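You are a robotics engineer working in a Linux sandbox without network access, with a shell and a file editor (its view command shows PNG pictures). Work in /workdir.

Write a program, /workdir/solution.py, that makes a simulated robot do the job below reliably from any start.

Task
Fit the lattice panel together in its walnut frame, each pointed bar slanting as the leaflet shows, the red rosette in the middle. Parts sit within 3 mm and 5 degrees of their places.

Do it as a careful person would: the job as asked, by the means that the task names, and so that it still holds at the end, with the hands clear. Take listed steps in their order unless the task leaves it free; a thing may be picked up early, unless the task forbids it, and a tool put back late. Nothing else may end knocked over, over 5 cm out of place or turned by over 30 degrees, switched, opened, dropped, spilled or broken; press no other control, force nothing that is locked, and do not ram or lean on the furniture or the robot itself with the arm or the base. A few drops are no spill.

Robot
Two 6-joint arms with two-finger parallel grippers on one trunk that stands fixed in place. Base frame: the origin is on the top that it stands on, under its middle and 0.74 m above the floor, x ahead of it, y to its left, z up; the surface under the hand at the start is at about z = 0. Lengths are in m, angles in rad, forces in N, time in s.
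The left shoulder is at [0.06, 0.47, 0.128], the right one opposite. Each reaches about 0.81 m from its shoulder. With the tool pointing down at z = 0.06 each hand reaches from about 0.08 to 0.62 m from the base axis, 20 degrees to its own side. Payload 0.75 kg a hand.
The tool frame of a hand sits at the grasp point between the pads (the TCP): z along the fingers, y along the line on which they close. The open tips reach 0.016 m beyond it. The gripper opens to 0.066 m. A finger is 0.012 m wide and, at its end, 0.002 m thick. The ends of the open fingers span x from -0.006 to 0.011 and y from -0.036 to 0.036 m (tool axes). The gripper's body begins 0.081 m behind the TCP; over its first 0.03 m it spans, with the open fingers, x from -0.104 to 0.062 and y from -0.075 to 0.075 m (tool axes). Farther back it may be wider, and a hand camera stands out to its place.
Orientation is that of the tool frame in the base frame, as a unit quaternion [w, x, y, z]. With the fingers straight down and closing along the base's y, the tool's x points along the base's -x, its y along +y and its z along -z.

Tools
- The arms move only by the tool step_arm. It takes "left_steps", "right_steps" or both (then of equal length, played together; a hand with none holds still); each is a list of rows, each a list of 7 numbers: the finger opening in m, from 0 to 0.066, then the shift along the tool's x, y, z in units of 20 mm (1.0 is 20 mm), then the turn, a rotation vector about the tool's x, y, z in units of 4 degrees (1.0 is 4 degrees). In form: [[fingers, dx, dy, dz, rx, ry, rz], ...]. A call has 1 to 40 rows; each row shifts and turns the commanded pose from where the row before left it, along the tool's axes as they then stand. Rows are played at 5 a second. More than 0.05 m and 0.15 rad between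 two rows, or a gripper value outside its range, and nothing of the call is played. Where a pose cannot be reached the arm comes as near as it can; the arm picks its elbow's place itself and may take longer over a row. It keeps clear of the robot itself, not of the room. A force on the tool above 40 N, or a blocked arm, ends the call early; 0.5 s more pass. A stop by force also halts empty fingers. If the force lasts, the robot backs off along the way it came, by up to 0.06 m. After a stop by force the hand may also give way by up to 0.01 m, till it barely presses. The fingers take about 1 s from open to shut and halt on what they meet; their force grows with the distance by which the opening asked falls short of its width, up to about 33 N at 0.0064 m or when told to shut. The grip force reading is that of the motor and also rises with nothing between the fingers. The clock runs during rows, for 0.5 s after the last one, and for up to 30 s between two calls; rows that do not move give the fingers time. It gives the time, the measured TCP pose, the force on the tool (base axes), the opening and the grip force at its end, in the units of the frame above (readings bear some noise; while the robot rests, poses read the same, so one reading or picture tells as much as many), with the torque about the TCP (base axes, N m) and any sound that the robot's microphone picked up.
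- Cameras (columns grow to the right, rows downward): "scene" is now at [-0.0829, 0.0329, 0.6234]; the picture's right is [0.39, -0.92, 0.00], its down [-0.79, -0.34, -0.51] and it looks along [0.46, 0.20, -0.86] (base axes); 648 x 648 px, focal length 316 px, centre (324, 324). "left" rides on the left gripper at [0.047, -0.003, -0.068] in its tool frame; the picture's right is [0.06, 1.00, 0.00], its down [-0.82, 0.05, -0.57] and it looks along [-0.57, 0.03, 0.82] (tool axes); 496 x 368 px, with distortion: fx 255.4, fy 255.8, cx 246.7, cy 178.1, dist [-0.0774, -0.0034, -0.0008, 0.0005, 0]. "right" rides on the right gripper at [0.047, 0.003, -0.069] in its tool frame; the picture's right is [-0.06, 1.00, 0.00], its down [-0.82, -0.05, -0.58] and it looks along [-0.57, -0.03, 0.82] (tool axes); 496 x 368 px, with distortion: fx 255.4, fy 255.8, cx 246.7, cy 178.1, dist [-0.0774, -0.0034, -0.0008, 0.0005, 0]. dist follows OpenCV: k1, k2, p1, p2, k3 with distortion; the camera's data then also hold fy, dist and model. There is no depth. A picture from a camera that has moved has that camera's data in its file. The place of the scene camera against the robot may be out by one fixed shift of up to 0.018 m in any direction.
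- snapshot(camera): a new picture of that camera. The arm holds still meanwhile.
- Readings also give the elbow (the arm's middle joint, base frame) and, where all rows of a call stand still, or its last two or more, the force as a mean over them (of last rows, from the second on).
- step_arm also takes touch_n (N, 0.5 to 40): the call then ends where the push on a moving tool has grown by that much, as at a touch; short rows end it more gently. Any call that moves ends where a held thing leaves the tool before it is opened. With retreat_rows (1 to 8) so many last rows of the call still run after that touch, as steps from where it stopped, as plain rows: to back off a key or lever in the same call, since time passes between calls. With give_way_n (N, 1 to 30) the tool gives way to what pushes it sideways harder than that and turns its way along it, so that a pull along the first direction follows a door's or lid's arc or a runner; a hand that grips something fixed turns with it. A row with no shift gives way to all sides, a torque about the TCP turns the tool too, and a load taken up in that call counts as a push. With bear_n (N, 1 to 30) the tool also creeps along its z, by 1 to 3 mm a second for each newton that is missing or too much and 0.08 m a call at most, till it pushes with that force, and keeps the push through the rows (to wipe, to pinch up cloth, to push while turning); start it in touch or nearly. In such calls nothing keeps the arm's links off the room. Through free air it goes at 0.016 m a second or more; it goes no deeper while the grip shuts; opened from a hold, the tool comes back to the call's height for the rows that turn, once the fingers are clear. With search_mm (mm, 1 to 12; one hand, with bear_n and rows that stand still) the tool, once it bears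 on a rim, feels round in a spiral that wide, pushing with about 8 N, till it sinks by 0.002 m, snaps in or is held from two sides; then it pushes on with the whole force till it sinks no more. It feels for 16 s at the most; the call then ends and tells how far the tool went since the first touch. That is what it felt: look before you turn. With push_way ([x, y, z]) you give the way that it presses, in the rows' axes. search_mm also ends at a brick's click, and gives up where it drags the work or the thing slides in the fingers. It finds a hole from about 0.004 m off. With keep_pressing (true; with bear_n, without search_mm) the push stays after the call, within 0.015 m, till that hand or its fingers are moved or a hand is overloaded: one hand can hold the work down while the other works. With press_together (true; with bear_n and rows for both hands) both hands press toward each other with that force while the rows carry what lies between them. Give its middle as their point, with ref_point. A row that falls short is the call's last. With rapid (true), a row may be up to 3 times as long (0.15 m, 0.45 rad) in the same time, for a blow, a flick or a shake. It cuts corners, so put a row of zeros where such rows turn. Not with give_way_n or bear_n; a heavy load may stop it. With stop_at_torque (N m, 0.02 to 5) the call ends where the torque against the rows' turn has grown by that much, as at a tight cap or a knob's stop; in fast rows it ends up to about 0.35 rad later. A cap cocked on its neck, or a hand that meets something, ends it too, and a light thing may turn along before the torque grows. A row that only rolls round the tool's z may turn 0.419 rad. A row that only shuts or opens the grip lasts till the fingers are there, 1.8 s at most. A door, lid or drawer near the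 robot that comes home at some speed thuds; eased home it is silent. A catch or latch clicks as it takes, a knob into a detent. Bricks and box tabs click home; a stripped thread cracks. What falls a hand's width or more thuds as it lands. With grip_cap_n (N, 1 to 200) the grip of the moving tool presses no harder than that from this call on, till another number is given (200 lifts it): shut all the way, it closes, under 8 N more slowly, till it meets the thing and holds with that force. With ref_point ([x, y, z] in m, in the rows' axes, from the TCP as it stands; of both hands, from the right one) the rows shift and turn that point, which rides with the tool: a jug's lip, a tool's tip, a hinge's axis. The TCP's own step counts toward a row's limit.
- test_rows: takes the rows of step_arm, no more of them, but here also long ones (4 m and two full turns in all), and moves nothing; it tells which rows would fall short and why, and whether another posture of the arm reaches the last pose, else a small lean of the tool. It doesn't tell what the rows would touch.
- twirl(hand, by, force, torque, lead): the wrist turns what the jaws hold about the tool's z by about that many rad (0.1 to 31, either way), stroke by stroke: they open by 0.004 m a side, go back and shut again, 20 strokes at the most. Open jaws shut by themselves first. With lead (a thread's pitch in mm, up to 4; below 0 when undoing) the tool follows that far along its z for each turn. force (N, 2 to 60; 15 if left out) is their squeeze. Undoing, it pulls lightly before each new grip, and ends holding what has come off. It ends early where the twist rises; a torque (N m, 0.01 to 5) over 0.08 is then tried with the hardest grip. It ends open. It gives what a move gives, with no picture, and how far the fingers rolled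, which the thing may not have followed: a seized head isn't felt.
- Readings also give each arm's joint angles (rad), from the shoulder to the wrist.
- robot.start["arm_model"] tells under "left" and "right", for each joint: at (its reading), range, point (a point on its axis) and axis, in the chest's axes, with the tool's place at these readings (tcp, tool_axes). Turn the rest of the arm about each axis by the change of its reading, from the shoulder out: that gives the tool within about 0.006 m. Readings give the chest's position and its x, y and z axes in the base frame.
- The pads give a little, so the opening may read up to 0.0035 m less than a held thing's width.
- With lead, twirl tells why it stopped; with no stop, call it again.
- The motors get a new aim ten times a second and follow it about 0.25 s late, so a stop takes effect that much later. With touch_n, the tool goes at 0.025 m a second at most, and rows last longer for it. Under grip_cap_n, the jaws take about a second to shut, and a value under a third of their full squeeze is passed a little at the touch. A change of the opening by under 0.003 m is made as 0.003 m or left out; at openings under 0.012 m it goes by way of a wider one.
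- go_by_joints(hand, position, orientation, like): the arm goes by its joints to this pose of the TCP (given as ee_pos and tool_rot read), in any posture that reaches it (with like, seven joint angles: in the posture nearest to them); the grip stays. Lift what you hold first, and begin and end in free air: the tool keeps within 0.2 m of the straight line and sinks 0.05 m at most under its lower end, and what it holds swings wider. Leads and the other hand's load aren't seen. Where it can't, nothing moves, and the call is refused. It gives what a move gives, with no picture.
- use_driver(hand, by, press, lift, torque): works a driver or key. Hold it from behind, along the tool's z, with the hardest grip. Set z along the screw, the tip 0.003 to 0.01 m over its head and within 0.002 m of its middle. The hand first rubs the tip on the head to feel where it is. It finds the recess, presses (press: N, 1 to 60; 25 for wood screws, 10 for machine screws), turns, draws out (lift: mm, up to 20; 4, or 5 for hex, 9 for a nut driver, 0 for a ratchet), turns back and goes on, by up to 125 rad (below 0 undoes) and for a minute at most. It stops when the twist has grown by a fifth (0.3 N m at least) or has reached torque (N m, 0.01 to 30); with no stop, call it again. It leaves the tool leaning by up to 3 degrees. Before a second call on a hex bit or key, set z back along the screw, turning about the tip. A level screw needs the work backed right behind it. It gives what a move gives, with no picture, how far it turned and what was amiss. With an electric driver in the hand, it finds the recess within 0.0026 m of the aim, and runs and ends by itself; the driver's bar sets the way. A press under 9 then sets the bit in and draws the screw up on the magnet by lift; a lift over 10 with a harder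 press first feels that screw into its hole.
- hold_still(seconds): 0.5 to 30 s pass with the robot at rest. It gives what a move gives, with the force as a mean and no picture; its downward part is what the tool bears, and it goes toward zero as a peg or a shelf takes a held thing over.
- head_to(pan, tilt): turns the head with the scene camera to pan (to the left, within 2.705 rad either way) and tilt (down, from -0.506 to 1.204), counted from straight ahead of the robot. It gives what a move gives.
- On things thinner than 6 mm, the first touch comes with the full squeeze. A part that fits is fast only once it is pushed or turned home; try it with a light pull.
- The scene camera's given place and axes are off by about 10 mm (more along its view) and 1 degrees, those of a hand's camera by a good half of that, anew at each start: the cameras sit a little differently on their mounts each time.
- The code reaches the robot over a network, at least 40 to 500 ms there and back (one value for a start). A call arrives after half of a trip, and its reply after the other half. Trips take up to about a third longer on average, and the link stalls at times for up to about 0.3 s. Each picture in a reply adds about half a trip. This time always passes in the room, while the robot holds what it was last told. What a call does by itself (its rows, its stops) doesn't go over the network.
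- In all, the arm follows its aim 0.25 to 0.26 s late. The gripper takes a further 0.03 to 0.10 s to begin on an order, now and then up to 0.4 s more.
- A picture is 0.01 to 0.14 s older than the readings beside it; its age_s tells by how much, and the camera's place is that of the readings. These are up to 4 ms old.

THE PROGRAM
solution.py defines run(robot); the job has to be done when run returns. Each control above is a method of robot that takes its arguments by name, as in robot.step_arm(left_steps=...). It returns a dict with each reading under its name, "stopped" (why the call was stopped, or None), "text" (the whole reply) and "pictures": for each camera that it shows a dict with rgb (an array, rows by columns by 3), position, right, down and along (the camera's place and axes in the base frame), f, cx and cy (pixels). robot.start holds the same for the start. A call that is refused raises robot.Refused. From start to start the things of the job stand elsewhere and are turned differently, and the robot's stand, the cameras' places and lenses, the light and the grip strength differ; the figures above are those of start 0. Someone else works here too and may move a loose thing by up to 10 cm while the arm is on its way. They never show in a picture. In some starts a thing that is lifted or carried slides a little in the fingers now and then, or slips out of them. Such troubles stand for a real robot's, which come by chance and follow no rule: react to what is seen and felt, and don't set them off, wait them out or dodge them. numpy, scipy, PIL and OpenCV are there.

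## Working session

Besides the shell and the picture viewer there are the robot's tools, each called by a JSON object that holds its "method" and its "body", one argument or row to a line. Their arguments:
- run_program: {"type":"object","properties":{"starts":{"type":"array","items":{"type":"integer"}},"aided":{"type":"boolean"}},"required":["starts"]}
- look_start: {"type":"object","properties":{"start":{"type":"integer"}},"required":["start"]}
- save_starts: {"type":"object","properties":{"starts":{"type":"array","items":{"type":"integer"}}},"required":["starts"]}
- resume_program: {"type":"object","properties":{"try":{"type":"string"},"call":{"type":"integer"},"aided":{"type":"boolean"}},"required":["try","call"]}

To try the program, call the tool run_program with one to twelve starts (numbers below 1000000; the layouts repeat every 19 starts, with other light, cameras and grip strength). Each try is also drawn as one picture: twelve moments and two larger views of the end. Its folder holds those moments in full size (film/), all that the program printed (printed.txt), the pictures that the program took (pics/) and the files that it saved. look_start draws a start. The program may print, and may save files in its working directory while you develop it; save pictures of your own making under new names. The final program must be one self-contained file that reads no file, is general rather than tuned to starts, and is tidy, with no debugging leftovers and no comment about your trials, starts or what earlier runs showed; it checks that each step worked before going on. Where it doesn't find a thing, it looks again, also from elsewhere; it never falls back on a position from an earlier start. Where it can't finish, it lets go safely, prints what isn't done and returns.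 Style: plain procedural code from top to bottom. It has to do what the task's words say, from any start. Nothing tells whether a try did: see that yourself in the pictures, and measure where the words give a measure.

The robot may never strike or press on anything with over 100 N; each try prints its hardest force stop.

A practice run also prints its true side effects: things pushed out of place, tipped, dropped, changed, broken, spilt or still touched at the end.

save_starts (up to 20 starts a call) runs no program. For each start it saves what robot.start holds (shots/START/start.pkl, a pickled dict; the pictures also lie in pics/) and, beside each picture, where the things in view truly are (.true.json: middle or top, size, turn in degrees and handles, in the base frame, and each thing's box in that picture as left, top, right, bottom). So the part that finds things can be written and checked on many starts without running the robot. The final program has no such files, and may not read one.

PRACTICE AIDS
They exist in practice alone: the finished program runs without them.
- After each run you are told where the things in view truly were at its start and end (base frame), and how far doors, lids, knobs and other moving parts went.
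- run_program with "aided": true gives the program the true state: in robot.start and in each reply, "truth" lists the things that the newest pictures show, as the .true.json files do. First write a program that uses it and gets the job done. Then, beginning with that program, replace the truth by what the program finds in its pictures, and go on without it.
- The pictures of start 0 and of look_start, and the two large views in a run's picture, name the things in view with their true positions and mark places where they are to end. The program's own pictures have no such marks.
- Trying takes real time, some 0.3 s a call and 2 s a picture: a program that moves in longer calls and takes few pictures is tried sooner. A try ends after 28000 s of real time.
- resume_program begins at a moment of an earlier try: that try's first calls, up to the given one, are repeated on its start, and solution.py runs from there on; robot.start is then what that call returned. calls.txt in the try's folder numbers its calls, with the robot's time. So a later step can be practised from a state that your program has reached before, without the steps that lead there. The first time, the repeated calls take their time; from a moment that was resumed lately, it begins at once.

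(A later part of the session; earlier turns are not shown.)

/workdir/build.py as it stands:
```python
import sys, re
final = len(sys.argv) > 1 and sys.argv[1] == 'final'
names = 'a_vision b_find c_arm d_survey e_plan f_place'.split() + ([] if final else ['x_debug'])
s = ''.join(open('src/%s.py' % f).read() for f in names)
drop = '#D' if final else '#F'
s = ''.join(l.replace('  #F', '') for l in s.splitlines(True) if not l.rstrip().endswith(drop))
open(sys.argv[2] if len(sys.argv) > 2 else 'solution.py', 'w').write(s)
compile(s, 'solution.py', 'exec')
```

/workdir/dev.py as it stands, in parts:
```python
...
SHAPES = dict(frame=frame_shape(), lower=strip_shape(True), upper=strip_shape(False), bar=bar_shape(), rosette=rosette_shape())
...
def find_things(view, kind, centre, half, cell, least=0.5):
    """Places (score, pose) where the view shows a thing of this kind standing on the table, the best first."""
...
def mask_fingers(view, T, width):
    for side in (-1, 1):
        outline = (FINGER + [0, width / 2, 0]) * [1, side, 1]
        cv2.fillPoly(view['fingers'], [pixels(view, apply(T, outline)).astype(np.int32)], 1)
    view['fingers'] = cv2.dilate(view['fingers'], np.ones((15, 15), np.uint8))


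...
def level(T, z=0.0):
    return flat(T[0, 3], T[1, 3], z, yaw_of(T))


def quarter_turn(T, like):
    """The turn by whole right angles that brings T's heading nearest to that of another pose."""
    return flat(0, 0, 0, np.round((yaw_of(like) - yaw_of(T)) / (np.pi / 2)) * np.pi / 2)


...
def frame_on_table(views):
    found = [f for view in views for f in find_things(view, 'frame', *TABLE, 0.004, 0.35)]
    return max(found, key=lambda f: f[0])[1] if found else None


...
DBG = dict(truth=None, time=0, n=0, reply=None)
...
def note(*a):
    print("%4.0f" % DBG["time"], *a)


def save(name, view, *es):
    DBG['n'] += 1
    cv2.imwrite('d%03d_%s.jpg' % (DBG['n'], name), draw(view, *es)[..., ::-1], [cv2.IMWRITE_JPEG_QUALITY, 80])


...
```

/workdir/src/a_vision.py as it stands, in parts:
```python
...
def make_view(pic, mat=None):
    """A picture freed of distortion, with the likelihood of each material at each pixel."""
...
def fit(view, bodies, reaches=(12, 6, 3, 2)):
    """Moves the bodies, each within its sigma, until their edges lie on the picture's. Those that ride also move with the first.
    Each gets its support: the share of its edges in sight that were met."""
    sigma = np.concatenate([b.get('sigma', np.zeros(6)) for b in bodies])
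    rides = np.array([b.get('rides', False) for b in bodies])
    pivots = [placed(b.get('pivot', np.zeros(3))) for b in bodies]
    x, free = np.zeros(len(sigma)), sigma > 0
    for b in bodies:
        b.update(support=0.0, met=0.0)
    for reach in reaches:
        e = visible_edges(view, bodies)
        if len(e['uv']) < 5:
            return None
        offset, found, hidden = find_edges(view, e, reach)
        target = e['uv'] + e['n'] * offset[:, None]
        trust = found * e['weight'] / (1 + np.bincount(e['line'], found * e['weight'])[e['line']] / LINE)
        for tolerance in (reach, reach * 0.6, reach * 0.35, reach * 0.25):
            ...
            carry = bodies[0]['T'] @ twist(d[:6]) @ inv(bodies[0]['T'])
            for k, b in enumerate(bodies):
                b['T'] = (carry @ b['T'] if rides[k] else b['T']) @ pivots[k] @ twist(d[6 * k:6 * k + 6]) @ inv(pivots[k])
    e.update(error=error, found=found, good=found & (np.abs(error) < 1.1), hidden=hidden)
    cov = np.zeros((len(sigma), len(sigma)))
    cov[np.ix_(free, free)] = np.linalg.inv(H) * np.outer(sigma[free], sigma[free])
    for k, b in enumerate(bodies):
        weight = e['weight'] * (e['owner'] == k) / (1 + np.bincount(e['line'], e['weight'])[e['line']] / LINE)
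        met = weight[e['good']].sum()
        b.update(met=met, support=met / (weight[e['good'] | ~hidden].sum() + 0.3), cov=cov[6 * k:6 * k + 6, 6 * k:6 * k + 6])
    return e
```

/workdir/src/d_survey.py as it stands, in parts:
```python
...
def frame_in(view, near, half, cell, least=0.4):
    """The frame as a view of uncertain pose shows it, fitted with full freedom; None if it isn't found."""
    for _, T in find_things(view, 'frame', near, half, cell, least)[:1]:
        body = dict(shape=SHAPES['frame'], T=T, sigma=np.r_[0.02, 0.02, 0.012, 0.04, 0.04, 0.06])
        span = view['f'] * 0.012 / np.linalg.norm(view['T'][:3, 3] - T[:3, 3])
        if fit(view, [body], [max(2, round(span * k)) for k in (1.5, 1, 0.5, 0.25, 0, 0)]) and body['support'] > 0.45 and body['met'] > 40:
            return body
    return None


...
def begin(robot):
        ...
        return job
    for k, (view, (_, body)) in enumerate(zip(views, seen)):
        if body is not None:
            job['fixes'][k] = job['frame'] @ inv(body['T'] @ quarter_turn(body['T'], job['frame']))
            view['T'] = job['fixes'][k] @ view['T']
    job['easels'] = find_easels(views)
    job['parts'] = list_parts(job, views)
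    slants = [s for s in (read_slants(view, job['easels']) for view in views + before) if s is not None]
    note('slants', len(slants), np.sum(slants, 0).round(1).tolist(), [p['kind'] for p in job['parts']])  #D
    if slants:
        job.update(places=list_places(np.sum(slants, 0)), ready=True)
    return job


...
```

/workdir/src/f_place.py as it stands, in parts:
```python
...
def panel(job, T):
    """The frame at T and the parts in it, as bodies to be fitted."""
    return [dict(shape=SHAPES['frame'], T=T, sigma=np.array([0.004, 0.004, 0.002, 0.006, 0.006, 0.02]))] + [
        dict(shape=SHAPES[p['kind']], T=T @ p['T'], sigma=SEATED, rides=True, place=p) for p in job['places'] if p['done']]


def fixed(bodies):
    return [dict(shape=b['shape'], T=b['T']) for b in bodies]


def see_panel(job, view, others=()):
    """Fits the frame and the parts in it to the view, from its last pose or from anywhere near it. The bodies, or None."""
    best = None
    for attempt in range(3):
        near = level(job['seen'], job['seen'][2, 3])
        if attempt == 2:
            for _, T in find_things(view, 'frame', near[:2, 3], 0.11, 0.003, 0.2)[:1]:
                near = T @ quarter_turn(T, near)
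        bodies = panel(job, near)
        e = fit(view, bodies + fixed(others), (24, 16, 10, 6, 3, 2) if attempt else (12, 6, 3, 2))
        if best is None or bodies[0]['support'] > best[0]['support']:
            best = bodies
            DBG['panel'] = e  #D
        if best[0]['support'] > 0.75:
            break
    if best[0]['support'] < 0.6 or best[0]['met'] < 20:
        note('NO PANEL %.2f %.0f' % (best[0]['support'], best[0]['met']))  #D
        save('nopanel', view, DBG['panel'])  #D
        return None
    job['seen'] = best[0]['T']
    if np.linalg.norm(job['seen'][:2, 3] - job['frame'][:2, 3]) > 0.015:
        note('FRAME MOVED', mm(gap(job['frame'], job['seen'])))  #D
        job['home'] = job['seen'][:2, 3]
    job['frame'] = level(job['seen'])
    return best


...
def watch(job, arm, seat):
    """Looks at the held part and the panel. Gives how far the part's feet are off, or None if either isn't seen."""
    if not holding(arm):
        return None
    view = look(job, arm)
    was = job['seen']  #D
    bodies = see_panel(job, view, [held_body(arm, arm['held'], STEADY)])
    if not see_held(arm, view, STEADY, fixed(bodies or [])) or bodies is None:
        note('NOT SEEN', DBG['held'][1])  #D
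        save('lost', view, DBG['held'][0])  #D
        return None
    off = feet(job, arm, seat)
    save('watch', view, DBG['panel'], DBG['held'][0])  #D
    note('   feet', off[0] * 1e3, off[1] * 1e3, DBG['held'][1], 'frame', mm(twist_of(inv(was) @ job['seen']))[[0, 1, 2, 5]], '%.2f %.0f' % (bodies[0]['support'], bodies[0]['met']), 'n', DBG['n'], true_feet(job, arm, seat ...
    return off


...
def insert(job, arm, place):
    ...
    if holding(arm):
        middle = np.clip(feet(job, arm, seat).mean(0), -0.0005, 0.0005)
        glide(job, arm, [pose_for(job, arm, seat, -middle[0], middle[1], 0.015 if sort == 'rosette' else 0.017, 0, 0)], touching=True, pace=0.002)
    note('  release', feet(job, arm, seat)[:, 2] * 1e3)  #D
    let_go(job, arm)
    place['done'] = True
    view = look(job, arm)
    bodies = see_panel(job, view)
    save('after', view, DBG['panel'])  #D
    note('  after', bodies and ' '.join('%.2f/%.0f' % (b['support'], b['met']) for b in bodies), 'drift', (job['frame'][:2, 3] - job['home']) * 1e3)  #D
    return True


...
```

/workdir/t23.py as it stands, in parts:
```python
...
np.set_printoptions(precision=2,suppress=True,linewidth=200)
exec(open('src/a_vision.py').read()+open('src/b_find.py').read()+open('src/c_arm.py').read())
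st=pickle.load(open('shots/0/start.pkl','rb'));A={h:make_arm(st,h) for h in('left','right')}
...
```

```bash
cd /workdir; python3 - <<'EOF'
s=open('src/f_place.py').read()
old=s[s.index("    best = None\n    for attempt in range(3):"):s.index("    job['seen'] = best[0]['T']")]
new='''    best, support = None, 0
    for attempt in range(3):
        near = level(job['seen'], job['seen'][2, 3])
        if attempt == 2:
            for _, T in find_things(view, 'frame', near[:2, 3], 0.11, 0.003, 0.2)[:1]:
                near = T @ quarter_turn(T, near)
        bodies = panel(job, near)
        e = fit(view, bodies + fixed(others), (24, 16, 10, 6, 3, 2) if attempt else (12, 6, 3, 2))  #D
        fit(view, bodies + fixed(others), (24, 16, 10, 6, 3, 2) if attempt else (12, 6, 3, 2))  #F
        share = sum(b['met'] for b in bodies) / (sum(b['shown'] for b in bodies) + 3)
        if attempt == 0:  #D
            DBG['panel'] = e, '%.2f %.0f' % (share, sum(b['met'] for b in bodies))  #D
        if share > support and bodies[0]['met'] > 10:
            best, support = bodies, share
            DBG['panel'] = e, '%.2f %.0f' % (share, sum(b['met'] for b in bodies)) + '*' * attempt  #D
        if support > 0.72:
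            break
    if support < 0.55:
        note('NO PANEL', DBG['panel'][1])  #D
        save('nopanel', view, DBG['panel'][0])  #D
        return None
'''
s=s.replace(old,new)
s=s.replace("save('watch', view, DBG['panel'], ","save('watch', view, DBG['panel'][0], ").replace("'%.2f %.0f' % (bodies[0]['support'], bodies[0]['met']), 'n'","DBG['panel'][1], 'n'").replace("save('after', view, DBG['panel'])","save('after', view, DBG['panel'][0])")
open('src/f_place.py','w').write(s)
s=open('src/a_vision.py').read()
s=s.replace("b.update(support=0.0, met=0.0)","b.update(support=0.0, met=0.0, shown=0.0)")
s=s.replace("""        met = weight[e['good']].sum()
        b.update(met=met, support=met / (weight[e['good'] | ~hidden].sum() + 0.3), cov""","""        met, shown = weight[e['good']].sum(), weight[e['good'] | ~hidden].sum()
        b.update(met=met, shown=shown, support=met / (shown + 0.3), cov""")
open('src/a_vision.py','w').write(s)
EOF
python3 build.py dbg dev.py
cat > t26.py <<'EOF'
import pickle,sys,os,time,glob
exec(open('dev.py').read())
for name in ('013_start0','013_start5'):
  D=pickle.load(open('data/%s.pkl'%name,'rb'))
  out=[]
  for i,d in enumerate(D):
    if d['caller']!='calibrate': continue
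    arm=d['arm']; v=make_view(d['pic'],arm['mat']); v['T']=d['T']; mask_fingers(v,d['tool'],arm['width'])
    for _, T in find_things(v, 'frame', d['frame'][:2,3], 0.07, 0.003, 0.25)[:1]:
        body = dict(shape=SHAPES['frame'], T=T, sigma=np.r_[0.02, 0.02, 0.012, 0.04, 0.04, 0.06])
        span = v['f'] * 0.012 / np.linalg.norm(v['T'][:3, 3] - T[:3, 3])
        fit(v, [body], [max(2, round(span * k)) for k in (1.5, 1, 0.5, 0.25, 0, 0)])
        out.append('%.2f/%.0f'%(body['support'],body['met']))
  print(out)
out=[]
for s in range(19):
    st=pickle.load(open('shots/%d/start.pkl'%s,'rb'))
    v=make_view(st['pictures']['scene'])
    T=frame_on_table([v])
    body = dict(shape=SHAPES['frame'], T=T, sigma=np.r_[0.02, 0.02, 0.012, 0.04, 0.04, 0.06])
    span = v['f'] * 0.012 / np.linalg.norm(v['T'][:3, 3] - T[:3, 3])
    fit(v, [body], [max(2, round(span * k)) for k in (1.5, 1, 0.5, 0.25, 0, 0)])
    out.append('%.2f/%.0f'%(body['support'],body['met']))
print(out)
EOF
python3 t26.py;  (python3 t24.py 013_start0 0 400 > t24a.out &  python3 t24.py 013_start5 0 200 > t24b.out; wait); grep -c '\*' t24a.out t24b.out; grep -h '\*\|NO' t24a.out t24b.out | cut -c1-200 | head -20; grep -ho '\] [01]\.[0-9]* [0-9]*\** n' t24a.out t24b.out | sort | head -12
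```

```text
['1.00/136', '1.00/161', '1.00/149', '0.99/163', '0.99/161', '1.00/131', '0.99/123', '0.99/140', '0.98/108', '0.99/139', '0.94/118', '0.99/138', '0.96/129', '0.97/102']
['0.99/144', '1.00/155', '0.99/130', '1.00/159', '0.98/144', '0.99/166', '0.99/134', '0.99/151', '1.00/154', '0.99/160', '0.99/187', '1.00/129', '0.99/156', '0.98/117']
['0.96/96', '0.98/86', '0.96/84', '0.96/80', '0.85/58', '0.97/110', '0.96/85', '0.97/92', '0.96/65', '0.95/72', '0.89/61', '0.97/91', '0.90/72', '0.98/88', '0.97/72', '0.95/76', '0.95/74', '0.96/79', '0.96/88']
t24a.out:1
t24b.out:0
   0    feet [ 0.3  1.9 28.3] [ 0.3  3.2 28.4] slid [-0.   0.  -0.  -0.  -0.1 -0.1] 0.92 0.92 31 frame [-2.9  5.6  0.1 -0. ] 0.83 185* n 307 true [ 0.9  1.1 27.7] tilt 2
] 0.68 109 n
] 0.77 153 n
] 0.77 159 n
] 0.78 154 n
] 0.79 158 n
] 0.80 148 n
] 0.81 136 n
] 0.81 148 n
] 0.81 171 n
] 0.82 103 n
] 0.82 123 n
] 0.82 144 n
```

```bash
cd /workdir; sed -i "s/body\['met'\] > 40:/body['met'] > 30:/" src/d_survey.py; sed -i "s/np.sum(slants, 0).round(1).tolist()/np.sum(slants, 0).ravel()/" src/d_survey.py; python3 build.py; cp solution.py old/sol014.py
```

```text
(no output)
```

{"method": "run_program", "body": {
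  "starts": [100,101,102,103,104,105,106,107,108,109,110,111],
  "aided": true
}}

```text
start 100: the program ran to its end; ended at 648 s after 440 calls; force stops 0; side effects: none; picture: runs/014_start100/film.png
truly, at the start (base frame, m): walnut lattice frame middle [0.207, 0.037, 0.011], turned 171.0 degrees; notched maple strip middle [0.291, 0.215, 0.009], turned 173.0 degrees; notched maple strip middle [0.348, 0.307, 0.009], turned 7.0 degrees; notched maple strip middle [0.3, 0.258, 0.009], turned 2.0 degrees; notched maple strip middle [0.384, 0.357, 0.009], turned 3.0 degrees; pointed oak bar middle [0.399, 0.131, 0.009], turned 60.0 degrees; pointed oak bar middle [0.368, -0.098, 0.009], turned -67.0 degrees; pointed oak bar middle [0.504, -0.263, 0.009], turned -47.0 degrees; pointed oak bar middle [0.315, -0.231, 0.009], turned 103.0 degrees; pointed oak bar middle [0.188, -0.17, 0.009], turned 75.0 degrees; pointed oak bar middle [0.451, 0.007, 0.009], turned 61.0 degrees; pointed oak bar middle [0.407, -0.193, 0.009], turned -156.0 degrees; pointed oak bar middle [0.211, -0.346, 0.009], turned -147.0 degrees; red rosette middle [0.301, 0.455, 0.013], turned -151.0 degrees; leaflet middle [0.608, 0.027, 0.133], turned -87.0 degrees; red caul middle [0.305, -0.415, 0.015], turned -90.0 degrees
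truly, at the end (base frame, m): 
0.   0.   0.  -0.3  0. ] 0.91 0.91 26 frame [-0.2 -0.2  0.1 -0. ] 0.92 162 n 141 true [ 0.6 -1.  15.7] tilt 9
 589   trail
 595    feet [0.6 0.3 7.8] [0.6 0.2 7.4] slid [-0.1  0.   0.   0.  -0.5 -0. ] 0.96 0.96 24 frame [1.  0.4 0.4 0. ] 0.89 145 n 142 true [-0.1 -0.2  6.7] tilt 1
 595   down
 596    feet [ 0.3 -0.1  3.4] [ 0.3 -0.1  3.4] slid [ 0.3  0.   0.  -0.   0.1 -0. ] 0.92 0.92 23 frame [-0.2 -0.1  0.1 -0. ] 0.89 138 n 143 true [-0.1 -0.2  2.7] tilt 1
 598   release [0.8 0.8]
 602   after 0.92/99 0.90/20 0.91/41 0.95/41 0.97/26 0.67/22 0.93/16 0.98/31 0.98/13 0.93/17 0.82/7 0.97/22 0.97/19 drift [1.7 0.4]
 602 move bar [ 377. -102.] -> [-64.  64.] left pitch 33 cost 4.0 direct 4.0
 606 locate bar [ 1.1  0.4  0.   0.   0.  -1.5] support 0.97 met 33
 608 locate bar [ 0.1 -0.6 -0.   0.   0.  -0.1] support 0.93 met 34
 610 at grasp [-1.4 -0.4 -0.5  0.2 -0.1 -0.5] [-4.8, 7.2, 1.3]
 611 width 6.9
 613 held slid [ 0.3 -0.4  0.9  0.  -0.3  0.1] 0.91 0.91 36 width 6.9
 618    feet [ 3.6 -3.6 40.8] [ 4.1 -4.4 49.4] slid [ 0.3 -0.1 -0.  -0.   0.1 -0. ] 0.79 0.79 31 frame [-2.8 -2.5  0.2 -0.1] 0.90 242 n 148 true [ 4.3 -4.6 44.7] tilt 6
 618   hover
 620    feet [-1.  -0.3 23.9] [-0.6 -0.6 32.6] slid [ 0.1 -0.   0.   0.  -0.2  0. ] 0.80 0.80 31 frame [-0.3 -0.3 -0.  -0.1] 0.90 208 n 149 true [-0.6 -1.1 27.7] tilt 7
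 622    feet [-2.6  1.4 22.6] [-2.   1.3 31.9] slid [ 0.1  0.   0.  -0.  -0.1 -0. ] 0.77 0.77 30 frame [ 0.3  0.1 -0.  -0. ] 0.90 200 n 150 true [-1.6  0.9 26.7] tilt 7
 622   lead
 624    feet [-2.1 -0.4  9.8] [-1.5 -0.6 19.2] slid [ 0.1 -0.   0.  -0.   0.1 -0. ] 0.77 0.77 23 frame [-0.4 -0.2  0.4  0. ] 0.85 167 n 151 true [-1.4 -0.5 14.7] tilt 7
 624   home
 626    feet [-0.9 -0.3 10.1] [-0.1 -0.6 21.1] slid [ 0.2 -0.  -0.  -0.   0.  -0. ] 0.76 0.76 25 frame [-0.2 -0.5 -0.2 -0.1] 0.86 168 n 152 true [-0.6 -1.1 15.7] tilt 8
 626   trail
 633    feet [ 0.2 -0.7 11.8] [ 0.2 -0.9 11.3] slid [-0.2  0.   0.1  0.  -0.4 -0. ] 0.81 0.81 24 frame [ 0.7  1.  -0.3  0.1] 0.85 155 n 153 true [-0.6 -1.1 10.7] tilt 1
 633   down
 635    feet [ 0.6 -0.1  4.1] [ 0.6 -0.2  3.7] slid [-0.1 -0.   0.  -0.   0.  -0. ] 0.77 0.77 21 frame [-0.4 -0.5 -0.1 -0.2] 0.83 118 n 154 true [ 0.  -0.3  3.7] tilt 1
 636   release [1.4 1.1]
 640   after 0.93/58 0.54/2 0.87/30 0.93/26 0.92/10 0.88/43 0.00/0 0.00/0 0.00/0 0.89/21 0.89/19 0.94/17 0.98/23 0.91/3 drift [-1.4 -1.6]
 640 done [1, 1, 1, 1, 1, 1, 1, 1, 1, 1, 1, 1, 1]

start 101: the program ran to its end; ended at 775 s after 529 calls; force stops 0; side effects: none; picture: runs/014_start101/film.png
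truly, at the start (base frame, m): walnut lattice frame middle [0.366, 0.077, 0.011], turned -92.0 degrees; notched maple strip middle [0.305, 0.227, 0.009], turned 1.0 degrees; notched maple strip middle [0.323, 0.305, 0.009], turned 5.0 degrees; notched maple strip middle [0.352, 0.269, 0.009], turned 0.0 degrees; notched maple strip middle [0.322, 0.37, 0.009], turned -8.0 degrees; pointed oak bar middle [0.334, -0.337, 0.009], turned -52.0 degrees; pointed oak bar middle [0.109, -0.142, 0.009], turned -66.0 degrees; pointed oak bar middle [0.283, -0.247, 0.009], turned -6.0 degrees; pointed oak bar middle [0.263, -0.09, 0.009], turned -46.0 degrees; pointed oak bar middle [0.368, -0.094, 0.009], turned 140.0 degrees; pointed oak bar middle [0.151, 0.001, 0.009], turned 47.0 degrees; pointed oak bar middle [0.411, -0.213, 0.009], turned 178.0 degrees; pointed oak bar middle [0.169, -0.328, 0.009], turned 9.0 degrees; red rosette middle [0.242, 0.454, 0.013], turned 83.0 degrees; leaflet middle [0.606, 0.04, 0.133], turned -91.0 degrees; red caul middle [0.305, -0.415, 0.015], turned -90.0 degrees
truly, at the end (base frame, m): 
 1.2 16.2] [-3.7  1.4 25.9] slid [-0. -0. -0. -0.  0. -0.] 0.94 0.94 37 frame [-0.2  0.3 -0.4  0. ] 0.89 179 n 186 true [-2.7  1.1 19.7] tilt 8
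 731   lead again
 736    feet [-2.5  1.6 13.5] [-1.7  1.5 24.9] slid [ 0.2 -0.  -0.  -0.   0.  -0. ] 0.87 0.87 31 frame [-0.2 -0.2  0.4 -0.1] 0.88 179 n 187 true [-1.3  1.2 18.7] tilt 10
 736   home
 738    feet [ 1.3  1.1 15.8] [ 1.8  1.5 24.7] slid [ 0. -0. -0. -0. -0. -0.] 0.91 0.91 31 frame [ 0.3  0.1  0.  -0. ] 0.87 178 n 188 true [ 1.5  1.3 19.7] tilt 8
 738   RETRY
 741    feet [ 0.9  2.4 42. ] [ 1.4  3.3 51.2] slid [-0.3 -0.   0.1 -0.   0.3  0. ] 0.90 0.90 36 frame [ 0.5 -0.5  0.4  0.2] 0.90 202 n 189 true [ 2.9  2.7 45.7] tilt 7
 741   hover
 743    feet [-2.6 -1.3 26.4] [-2.  -1.3 35.3] slid [ 0.1  0.  -0.1 -0.  -0.3  0. ] 0.93 0.93 37 frame [-0.5  0.4 -0.5 -0.1] 0.91 198 n 190 true [-2.  -1.  29.7] tilt 8
 744    feet [-3.7  3.1 25.9] [-3.2  3.  35.1] slid [-0.  0. -0. -0. -0. -0.] 0.95 0.95 37 frame [-0.   0.   0.1  0. ] 0.93 200 n 191 true [-2.8  2.5 29.7] tilt 8
 746    feet [-3.6  2.  26. ] [-3.   2.1 35.1] slid [-0. -0. -0. -0. -0. -0.] 0.92 0.92 37 frame [ 0.  -0.2 -0.2  0. ] 0.92 199 n 192 true [-2.8  2.5 29.7] tilt 8
 747    feet [-4.1  0.4 24.8] [-3.6  0.3 34.2] slid [-0.  0.  0. -0.  0. -0.] 0.93 0.93 37 frame [-0.   0.   0.1 -0. ] 0.93 198 n 193 true [-3.4  0.4 28.7] tilt 8
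 747   lead
 750    feet [-3.3  2.1 11.8] [-2.7  2.1 20.9] slid [ 0.2  0.   0.  -0.  -0.1 -0. ] 0.93 0.93 32 frame [-0.2  0.4 -0.2 -0.1] 0.87 172 n 194 true [-2.8  2.5 15.7] tilt 8
 750   home
 752    feet [-3.   0.9 12.1] [-2.5  1.1 21.4] slid [ 0. -0.  0. -0. -0.  0.] 0.93 0.93 30 frame [ 0.2 -0.1  0.   0. ] 0.86 171 n 195 true [-2.7  1.1 15.7] tilt 8
 754    feet [-1.5  1.6 13. ] [-0.9  1.8 22.3] slid [ 0.  0.  0. -0.  0. -0.] 0.93 0.93 30 frame [-0.1 -0.3  0.3 -0. ] 0.88 176 n 196 true [-0.6  1.9 16.7] tilt 8
 754   trail
 760    feet [0.8 0.  8.8] [ 0.8 -0.1  9.6] slid [-0.1  0.1  0.   0.   0.9  0. ] 0.89 0.89 37 frame [ 0.5  1.3 -0.3 -0.2] 0.87 166 n 197 true [ 0.1 -0.2  8.7] tilt 2
 760   down
 762    feet [0.8 0.9 4.8] [0.8 0.9 4.4] slid [-0.  0. -0.  0.  0.  0.] 0.88 0.88 35 frame [-0.2 -0.2  0.1 -0.1] 0.85 162 n 198 true [-0.6  0.5  3.7] tilt 1
 764   release [4.5 4.4]
 768   after 0.96/64 0.96/15 0.83/24 0.93/23 0.98/19 0.86/33 0.00/0 0.00/0 0.00/0 0.88/25 0.00/0 0.98/19 0.98/18 0.84/18 drift [0.  0.1]
 768 done [1, 1, 1, 1, 1, 1, 1, 1, 1, 1, 1, 1, 1]

start 102: the program ran to its end; ended at 298 s after 188 calls; force stops 0; side effects: none; picture: runs/014_start102/film.png
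truly, at the start (base frame, m): walnut lattice frame middle [0.358, 0.07, 0.011], turned -96.0 degrees; notched maple strip middle [0.364, 0.214, 0.009], turned 179.0 degrees; notched maple strip middle [0.335, 0.295, 0.009], turned 0.0 degrees; notched maple strip middle [0.35, 0.247, 0.009], turned 0.0 degrees; notched maple strip middle [0.293, 0.361, 0.009], turned 5.0 degrees; pointed oak bar middle [0.284, -0.154, 0.009], turned 4.0 degrees; pointed oak bar middle [0.385, -0.281, 0.009], turned -53.0 degrees; pointed oak bar middle [0.213, -0.282, 0.009], turned -138.0 degrees; pointed oak bar middle [0.151, -0.043, 0.009], turned -163.0 degrees; pointed oak bar middle [0.308, -0.071, 0.009], turned -178.0 degrees; pointed oak bar middle [0.44, -0.125, 0.009], turned 124.0 degrees; pointed oak bar middle [0.425, -0.362, 0.009], turned -34.0 degrees; pointed oak bar middle [0.372, -0.214, 0.009], turned -7.0 degrees; red rosette middle [0.24, 0.427, 0.013], turned 81.0 degrees; leaflet middle [0.6, 0.013, 0.133], turned -93.0 degrees; red caul middle [0.305, -0.415, 0.015], turned -90.0 degrees
truly, at the end (base frame, m): 
 0.95 met 40
 210 at grasp [ 1.1  0.9 -0.8  0.2 -0.2 -0.1] [-0.5, -0.7, -3.6]
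 211 width 6.8
 212 held slid [-0.8 -0.3 -1.7 -0.4 -0.3  0.6] 0.96 0.96 32 width 6.8
 216    feet [-0.8 -2.7 31. ] [-0.4 -1.2 42.9] slid [ 0.1  0.1  0.   0.   0.  -0.1] 0.95 0.95 31 frame [-0.6 -0.4  0.  -0. ] 0.88 148 n 36 true [-0.2 -1.9 36.7] tilt 176
 216   hover
 218    feet [-3.1  3.2 25.1] [-2.7  3.6 37.6] slid [-0.  0. -0.  0.  0. -0.] 0.98 0.98 32 frame [-0.2  0.2  0.1  0. ] 0.88 140 n 37 true [-2.7  2.9 30.7] tilt 176
 219    feet [-2.8  0.9 22.5] [-2.5  0.2 33.9] slid [ 0.   0.1  0.1  0.   0.1 -0. ] 0.95 0.95 32 frame [0.1 0.1 0.2 0. ] 0.88 132 n 38 true [-2.5  0.9 27.7] tilt 177
 219   lead
 226    feet [-3.2 -0.2 10.8] [-2.6 -1.8 26.8] slid [-0.1  0.  -0.1  0.  -0.1 -0. ] 0.90 0.90 30 frame [-0.1  0.4  0.2 -0.2] 0.88 116 n 39 true [-2.2 -1.1 18.7] tilt 175
 226   home
 228    feet [ 0.2  0.2 11.3] [ 0.6 -1.7 24.2] slid [ 0.1 -0.   0.7 -0.   0.6 -0. ] 0.78 0.78 23 frame [-0.2  0.1 -0.4  0. ] 0.88 110 n 40 true [ 0.7 -0.8 16.7] tilt 177
 228   trail
 235    feet [ 0.6  0.1 10.7] [ 0.6 -0.6  9.4] slid [ 0.   0.1 -0.6 -0.  -0.5 -0.1] 0.93 0.93 27 frame [ 0.3 -0.1  0.2 -0. ] 0.88 107 n 41 true [0.6 0.2 9.7] tilt 179
 235   down
 236    feet [ 0.1 -0.3  6.4] [ 0.1 -0.6  6.6] slid [ 0.   0.1  0.1 -0.   0.  -0.1] 0.94 0.94 26 frame [-0.1  0.1 -0.4 -0. ] 0.86 103 n 42 true [-0.4  0.1  5.7] tilt 179
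 238   release [4.7 5.9]
 242   after 0.96/135 0.97/42 0.95/33 0.98/33 0.98/40 drift [1.5 1.6]
 242 move rosette [236.5 429.5] -> [0. 0.] left pitch 0 cost 0.0 direct 0.0
 246 locate rosette [-0.8  1.1 -0.2  0.   0.   0. ] support 0.58 met 47
 254 survey [354.3  72.3] ['bar', 'bar', 'bar', 'bar', 'bar', 'bar', 'bar', 'bar', 'rosette']
 254 move rosette [236.5 429.5] -> [0. 0.] left pitch 0 cost 0.5 direct 0.5
 262 locate rosette [-0.9  0.9 -0.4  0.   0.   0. ] support 0.55 met 44
 270 survey [354.3  72.3] ['strip', 'bar', 'bar', 'bar', 'bar', 'bar', 'bar', 'bar', 'bar', 'rosette']
 270 move rosette [236.5 429.5] -> [0. 0.] left pitch 0 cost 0.5 direct 0.5
 278 locate rosette [-0.9  1.1 -0.2  0.   0.   0. ] support 0.59 met 47
 286 survey [354.3  72.3] ['strip', 'bar', 'bar', 'bar', 'bar', 'bar', 'bar', 'bar', 'bar', 'rosette']
 286 move rosette [236.5 429.5] -> [0. 0.] left pitch 0 cost 0.5 direct 0.5
 294 locate rosette [-0.6  0.6 -0.4  0.   0.   0. ] support 0.56 met 46
 294 done [1, 1, 1, 1, 0, 0, 0, 0, 0, 0, 0, 0, 0]

start 103: the program ran to its end; ended at 442 s after 268 calls; force stops 0; side effects: none; picture: runs/014_start103/film.png
truly, at the start (base frame, m): walnut lattice frame middle [0.346, 0.061, 0.011], turned -87.0 degrees; notched maple strip middle [0.307, 0.235, 0.009], turned 16.0 degrees; notched maple strip middle [0.332, 0.303, 0.009], turned 8.0 degrees; notched maple strip middle [0.436, 0.396, 0.009], turned -172.0 degrees; notched maple strip middle [0.33, 0.345, 0.009], turned 0.0 degrees; pointed oak bar middle [0.248, -0.08, 0.009], turned -176.0 degrees; pointed oak bar middle [0.268, -0.244, 0.009], turned -162.0 degrees; pointed oak bar middle [0.128, -0.296, 0.009], turned -16.0 degrees; pointed oak bar middle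 [0.462, -0.121, 0.009], turned 96.0 degrees; pointed oak bar middle [0.378, -0.326, 0.009], turned 49.0 degrees; pointed oak bar middle [0.121, -0.165, 0.009], turned 170.0 degrees; pointed oak bar middle [0.177, 0.142, 0.009], turned -61.0 degrees; pointed oak bar middle [0.416, -0.224, 0.009], turned 161.0 degrees; red rosette middle [0.374, 0.473, 0.013], turned 112.0 degrees; leaflet middle [0.61, 0.021, 0.133], turned -94.0 degrees; red caul middle [0.305, -0.415, 0.015], turned -90.0 degrees
truly, at the end (base frame, m): 
 32.3] slid [-0.   0.   0.1 -0.   0.1 -0. ] 0.98 0.98 17 frame [ 0.   0.2  0.3 -0. ] 0.95 123 n 75 true [-1.8 -0.8 26.7] tilt 177
 334   lead
 341    feet [-5.1  0.9 11.8] [-4.3 -0.8 29.1] slid [-0.1  0.   0.   0.  -0.  -0. ] 0.94 0.94 17 frame [-0.7  0.4  0.  -0.2] 0.94 118 n 76 true [-3.3  0.2 20.7] tilt 175
 341   home
 343    feet [-2.2  0.2 13.9] [-2.   0.4 23.2] slid [-0.  0.  0.  0.  0. -0.] 0.98 0.98 18 frame [-0.1 -0.7 -0.   0.1] 0.94 113 n 77 true [-1.3  0.1 18.7] tilt 177
 345    feet [-0.5  0.3 10.4] [-0.3  0.4 19.3] slid [-0.2  0.   0.2 -0.   0.1 -0. ] 0.97 0.97 17 frame [ 0.2  0.1 -0.  -0. ] 0.94 108 n 78 true [ 0.7  1.  14.7] tilt 178
 345   trail
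 351    feet [-3.9 -0.3 11.1] [-3.9  1.2 13.6] slid [-0.  -0.1  0.5  0.   0.4  0.1] 0.95 0.95 17 frame [-1.4 -0.5 -0.3  0.2] 0.95 108 n 79 true [-2.8  0.3 13.7] tilt 179
 351   home
 353    feet [-0.4 -0.3  9.6] [-0.1 -0.8 21.2] slid [-0.  -0.   0.4 -0.   0.3  0. ] 0.95 0.95 16 frame [0.2 0.  0.1 0. ] 0.93 103 n 80 true [ 1.2 -1.  15.7] tilt 176
 353   trail
 359    feet [-1.1  0.3 10.6] [-1.1  1.8 12. ] slid [ 0.1  0.1  0.2 -0.   0.2 -0. ] 0.94 0.94 16 frame [-0.1 -0.9  0.5  0.1] 0.94 106 n 81 true [ 0.4  2.1 12.7] tilt 178
 359   down
 360    feet [-0.8  0.4  5.2] [-0.8  0.4  6.4] slid [ 0.1 -0.1  0.4  0.   0.3  0.1] 0.95 0.95 16 frame [ 0.1 -0.6 -0.2  0.2] 0.89 96 n 82 true [0.2 0.1 8.7] tilt 177
 362   release [ 0.3 -0.6]
 366   after 0.98/165 0.99/40 0.94/34 0.98/33 0.98/42 drift [-0.3 -4. ]
 366 move rosette [386.5 468.5] -> [0. 0.] left pitch 0 cost 0.0 direct 0.0
 372 locate rosette [-2.7  0.4 -0.1  0.   0.   0. ] support 0.52 met 40
 382 survey [350.3  52.3] ['bar', 'bar', 'bar', 'bar', 'bar', 'bar', 'bar', 'bar', 'rosette']
 382 move rosette [386.5 468.5] -> [0. 0.] left pitch 0 cost 0.5 direct 0.5
 393 locate rosette [-2.7  0.4 -0.2  0.   0.   0. ] support 0.54 met 44
 404 survey [350.3  52.3] ['strip', 'strip', 'bar', 'bar', 'bar', 'bar', 'bar', 'bar', 'bar', 'bar', 'rosette']
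 404 move rosette [386.5 468.5] -> [0. 0.] left pitch 0 cost 0.5 direct 0.5
 414 locate rosette [-2.7  0.6 -0.1  0.   0.   0. ] support 0.56 met 45
 425 survey [350.3  52.3] ['strip', 'strip', 'bar', 'bar', 'bar', 'bar', 'bar', 'bar', 'bar', 'bar', 'rosette']
 425 move rosette [386.5 468.5] -> [0. 0.] left pitch 0 cost 0.5 direct 0.5
 435 locate rosette [-2.9  0.4 -0.1  0.   0.   0. ] support 0.57 met 46
 435 done [1, 1, 1, 1, 0, 0, 0, 0, 0, 0, 0, 0, 0]

start 104: the program ran to its end; ended at 691 s after 527 calls; force stops 0; side effects: none; picture: runs/014_start104/film.png
truly, at the start (base frame, m): walnut lattice frame middle [0.208, -0.06, 0.011], turned -180.0 degrees; notched maple strip middle [0.414, 0.034, 0.009], turned -137.0 degrees; notched maple strip middle [0.312, 0.207, 0.009], turned 0.0 degrees; notched maple strip middle [0.424, 0.16, 0.009], turned 5.0 degrees; notched maple strip middle [0.284, 0.253, 0.009], turned -3.0 degrees; pointed oak bar middle [0.432, -0.396, 0.009], turned -88.0 degrees; pointed oak bar middle [0.483, -0.282, 0.009], turned -64.0 degrees; pointed oak bar middle [0.4, -0.104, 0.009], turned -22.0 degrees; pointed oak bar middle [0.244, -0.338, 0.009], turned -34.0 degrees; pointed oak bar middle [0.11, -0.242, 0.009], turned -8.0 degrees; pointed oak bar middle [0.218, -0.439, 0.009], turned -175.0 degrees; pointed oak bar middle [0.369, -0.415, 0.009], turned 8.0 degrees; pointed oak bar middle [0.345, -0.226, 0.009], turned -97.0 degrees; red rosette middle [0.385, 0.33, 0.013], turned -33.0 degrees; red caul middle [0.305, -0.515, 0.015], turned -90.0 degrees; leaflet middle [0.62, -0.094, 0.133], turned -91.0 degrees
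truly, at the end (base frame, m): 
0.2 -0.2] 0.83 118 n 173 true [0.6 0.8 6.7] tilt 2
 643   down
 645    feet [1.5 0.3 4.2] [1.5 0.5 3.5] slid [-0.2  0.   0.   0.  -0.2 -0. ] 0.90 0.90 24 frame [-0.   0.2 -0.   0.1] 0.77 105 n 174 true [0.6 0.8 2.7] tilt 1
 646   release [2.  1.8]
 649   after 0.99/66 0.96/18 0.57/9 0.94/23 0.96/15 0.65/22 0.00/0 0.00/0 0.00/0 0.92/29 0.00/0 0.95/19 0.96/21 drift [4.3 4.1]
 649 move bar [407. -99.] -> [-64.  64.] right pitch -23 cost 4.3 direct 4.3
 652 locate bar [-3.3  0.2 -0.   0.   0.  -2.8] support 0.99 met 20
 653 locate bar [-0.8  0.7 -0.   0.   0.   0. ] support 0.83 met 22
 654 locate bar [-0.7 -0.2  0.   0.   0.  -0. ] support 0.82 met 21
 657 at grasp [-0.8 -0.2  0.6 -0.   0.   0.1] [6.0, 9.1, -2.3]
 658 width 6.7
 659 held slid [ 0.7 -0.5 -0.9  0.   0.   0.3] 0.93 0.93 22 width 6.7
 665    feet [-4.3  0.2 39. ] [-3.7  0.2 48.6] slid [-0.  0. -0. -0. -0.  0.] 0.86 0.86 20 frame [ 0.8  0.6 -0.5  0.3] 0.89 182 n 180 true [-3.7 -0.7 43.7] tilt 8
 665   hover
 666    feet [-2.4  0.9 20.6] [-1.9  1.5 29.5] slid [-0.   0.   0.1 -0.  -0.1  0. ] 0.88 0.88 21 frame [-0.1  0.  -0.1 -0. ] 0.84 132 n 181 true [-1.6  1.4 24.7] tilt 7
 666   lead
 669    feet [-4.1  0.7  9.1] [-3.5  1.3 18.6] slid [-0.  -0.   0.   0.  -0.1  0. ] 0.93 0.93 22 frame [ 0.  -0.4  0.8 -0.1] 0.86 112 n 182 true [-3.7  0.8 13.7] tilt 8
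 669   home
 670    feet [-1.8  1.5  8.8] [-1.   1.4 20.1] slid [-0.  -0.   0.   0.  -0.1  0. ] 0.93 0.93 22 frame [-0.1 -0.1  0.1  0. ] 0.85 108 n 183 true [-0.1  1.4 14.7] tilt 9
 672    feet [-0.7 -0.2  9.4] [ 0.1 -0.2 20.3] slid [ 0.1 -0.  -0.   0.  -0.1  0.1] 0.95 0.95 22 frame [ 0.1 -0.2 -0.2 -0. ] 0.84 104 n 184 true [ 0.5 -0.7 14.7] tilt 9
 672   trail
 677    feet [-0.1 -0.5  8.6] [-0.1 -0.4  8.8] slid [ 0.1  0.  -0.  -0.   0.   0. ] 0.93 0.93 22 frame [-0.1  0.5 -0.1 -0. ] 0.88 117 n 185 true [-0.9 -0.7  8.7] tilt 1
 677   down
 679    feet [-0.6 -0.2  3.9] [-0.6 -0.1  4.1] slid [-0.  -0.  -0.   0.   0.1  0. ] 0.87 0.87 20 frame [-0.1  0.   0.2 -0. ] 0.90 104 n 186 true [-1.6  0.   4.7] tilt 1
 679   back [4.8 4.6]
 680    feet [0.6 0.4 2.1] [0.6 1.6 2.6] slid [-0.   0.  -0.  -0.   0.1 -0. ] 0.91 0.91 21 frame [ 4.4  3.6 -0.3  0.3] 0.86 107 n 187 true [0.6 0.7 2.7] tilt 1
 682   release [1.  0.9]
 685   after 0.88/70 0.90/19 0.93/45 0.96/23 0.77/12 0.79/29 0.94/10 0.00/0 0.00/0 0.88/21 0.96/18 0.92/17 0.82/23 0.00/0 drift [4.4 4.2]
 685 done [1, 1, 1, 1, 1, 1, 1, 1, 1, 1, 1, 1, 1]

start 105: the program ran to its end; ended at 72 s after 46 calls; force stops 0; side effects: none; picture: runs/014_start105/film.png
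truly, at the start (base frame, m): walnut lattice frame middle [0.374, 0.041, 0.011], turned -87.0 degrees; notched maple strip middle [0.263, 0.207, 0.009], turned -167.0 degrees; notched maple strip middle [0.298, 0.291, 0.009], turned -1.0 degrees; notched maple strip middle [0.334, 0.257, 0.009], turned -1.0 degrees; notched maple strip middle [0.334, 0.382, 0.009], turned -34.0 degrees; pointed oak bar middle [0.122, -0.113, 0.009], turned 59.0 degrees; pointed oak bar middle [0.29, -0.097, 0.009], turned 2.0 degrees; pointed oak bar middle [0.242, -0.262, 0.009], turned -122.0 degrees; pointed oak bar middle [0.541, -0.258, 0.009], turned 81.0 degrees; pointed oak bar middle [0.159, 0.067, 0.009], turned 128.0 degrees; pointed oak bar middle [0.303, -0.33, 0.009], turned 179.0 degrees; pointed oak bar middle [0.325, -0.179, 0.009], turned -116.0 degrees; pointed oak bar middle [0.395, -0.176, 0.009], turned -117.0 degrees; red rosette middle [0.512, 0.447, 0.013], turned -178.0 degrees; leaflet middle [0.603, 0.06, 0.133], turned -90.0 degrees; red caul middle [0.305, -0.415, 0.015], turned -90.0 degrees
truly, at the end (base frame, m): walnut lattice frame middle [0.374, 0.041, 0.011], turned -87.0 degrees; notched maple strip middle [0.263, 0.207, 0.009], turned -167.0 degrees; notched maple strip middle [0.298, 0.291, 0.009], turned -1.0 degrees; notched maple strip middle [0.334, 0.257, 0.009], turned -1.0 degrees; notched maple strip middle [0.334, 0.382, 0.009], turned -34.0 degrees; pointed oak bar middle [0.122, -0.113, 0.009], turned 59.0 degrees; pointed oak bar middle [0.29, -0.097, 0.009], turned 2.0 degrees; pointed oak bar middle [0.242, -0.262, 0.009], turned -122.0 degrees; pointed oak bar middle [0.541, -0.258, 0.009], turned 81.0 degrees; pointed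 oak bar middle [0.159, 0.067, 0.009], turned 128.0 degrees; pointed oak bar middle [0.303, -0.33, 0.009], turned 179.0 degrees; pointed oak bar middle [0.325, -0.179, 0.009], turned -116.0 degrees; pointed oak bar middle [0.395, -0.176, 0.009], turned -117.0 degrees; red rosette middle [0.512, 0.447, 0.013], turned -178.0 degrees; checkered strip middle [0.305, -0.472, 0.009], turned -90.0 degrees; red caul middle [0.305, -0.415, 0.015], turned -90.0 degrees
  15 adjust [1, 0] worst 0.8 0.1
  18 adjust [2, 0] worst 1.0 0.3
  20 adjust [3, 0] worst 1.0 0.3
  24 adjust [4, 0] worst 0.9 0.4
  26 adjust [5, 0] worst 0.9 0.5
  28 adjust [6, 0] worst 0.9 0.8
  33 adjust [7, 0] worst 0.9 0.8
  40 adjust [7, 1] worst 1.2 0.8
  43 adjust [7, 2] worst 2.1 0.9
  45 adjust [7, 3] worst 2.1 0.9
  48 adjust [7, 4] worst 2.1 0.9
  50 adjust [7, 5] worst 2.1 1.0
  52 adjust [7, 6] worst 2.1 1.0
  55 adjust [7, 7] worst 2.1 1.1
  64 shifts [array([ 0.6, -0.1, -0.6, -0.1, -0.1, -0. ]), array([ 0.3, -0.1, -0.4,  0.1, -0. ,  0.1]), array([ 0.2,  0. , -0.3, -0.1, -0.1, -0. ])]
  64 slants 0 [0.] ['strip', 'strip', 'strip', 'strip', 'bar', 'bar', 'bar', 'bar', 'bar', 'bar', 'bar', 'bar', 'rosette']
  64 done []

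start 106: the program ran to its end; ended at 622 s after 436 calls; force stops 0; side effects: none; picture: runs/014_start106/film.png
truly, at the start (base frame, m): walnut lattice frame middle [0.33, 0.15, 0.011], turned -90.0 degrees; notched maple strip middle [0.29, 0.345, 0.009], turned -17.0 degrees; notched maple strip middle [0.36, 0.416, 0.009], turned 1.0 degrees; notched maple strip middle [0.206, 0.291, 0.009], turned -180.0 degrees; notched maple strip middle [0.305, 0.467, 0.009], turned 15.0 degrees; pointed oak bar middle [0.23, -0.113, 0.009], turned 87.0 degrees; pointed oak bar middle [0.301, -0.035, 0.009], turned 2.0 degrees; pointed oak bar middle [0.349, -0.109, 0.009], turned 117.0 degrees; pointed oak bar middle [0.077, -0.109, 0.009], turned -128.0 degrees; pointed oak bar middle [0.155, -0.272, 0.009], turned 119.0 degrees; pointed oak bar middle [0.136, 0.141, 0.009], turned -39.0 degrees; pointed oak bar middle [0.318, -0.238, 0.009], turned -106.0 degrees; pointed oak bar middle [0.499, -0.019, 0.009], turned 93.0 degrees; red rosette middle [0.345, 0.581, 0.013], turned 110.0 degrees; red caul middle [0.305, -0.315, 0.015], turned -90.0 degrees; checkered strip middle [0.305, -0.372, 0.009], turned -90.0 degrees
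truly, at the end (base frame, m): 
3 28 frame [ 3.3 -5.3  0.1 -0.1] 0.80 87* n 132 true [ 0.7 -0.7  0.7] tilt 0
 542   release [0.7 0.8]
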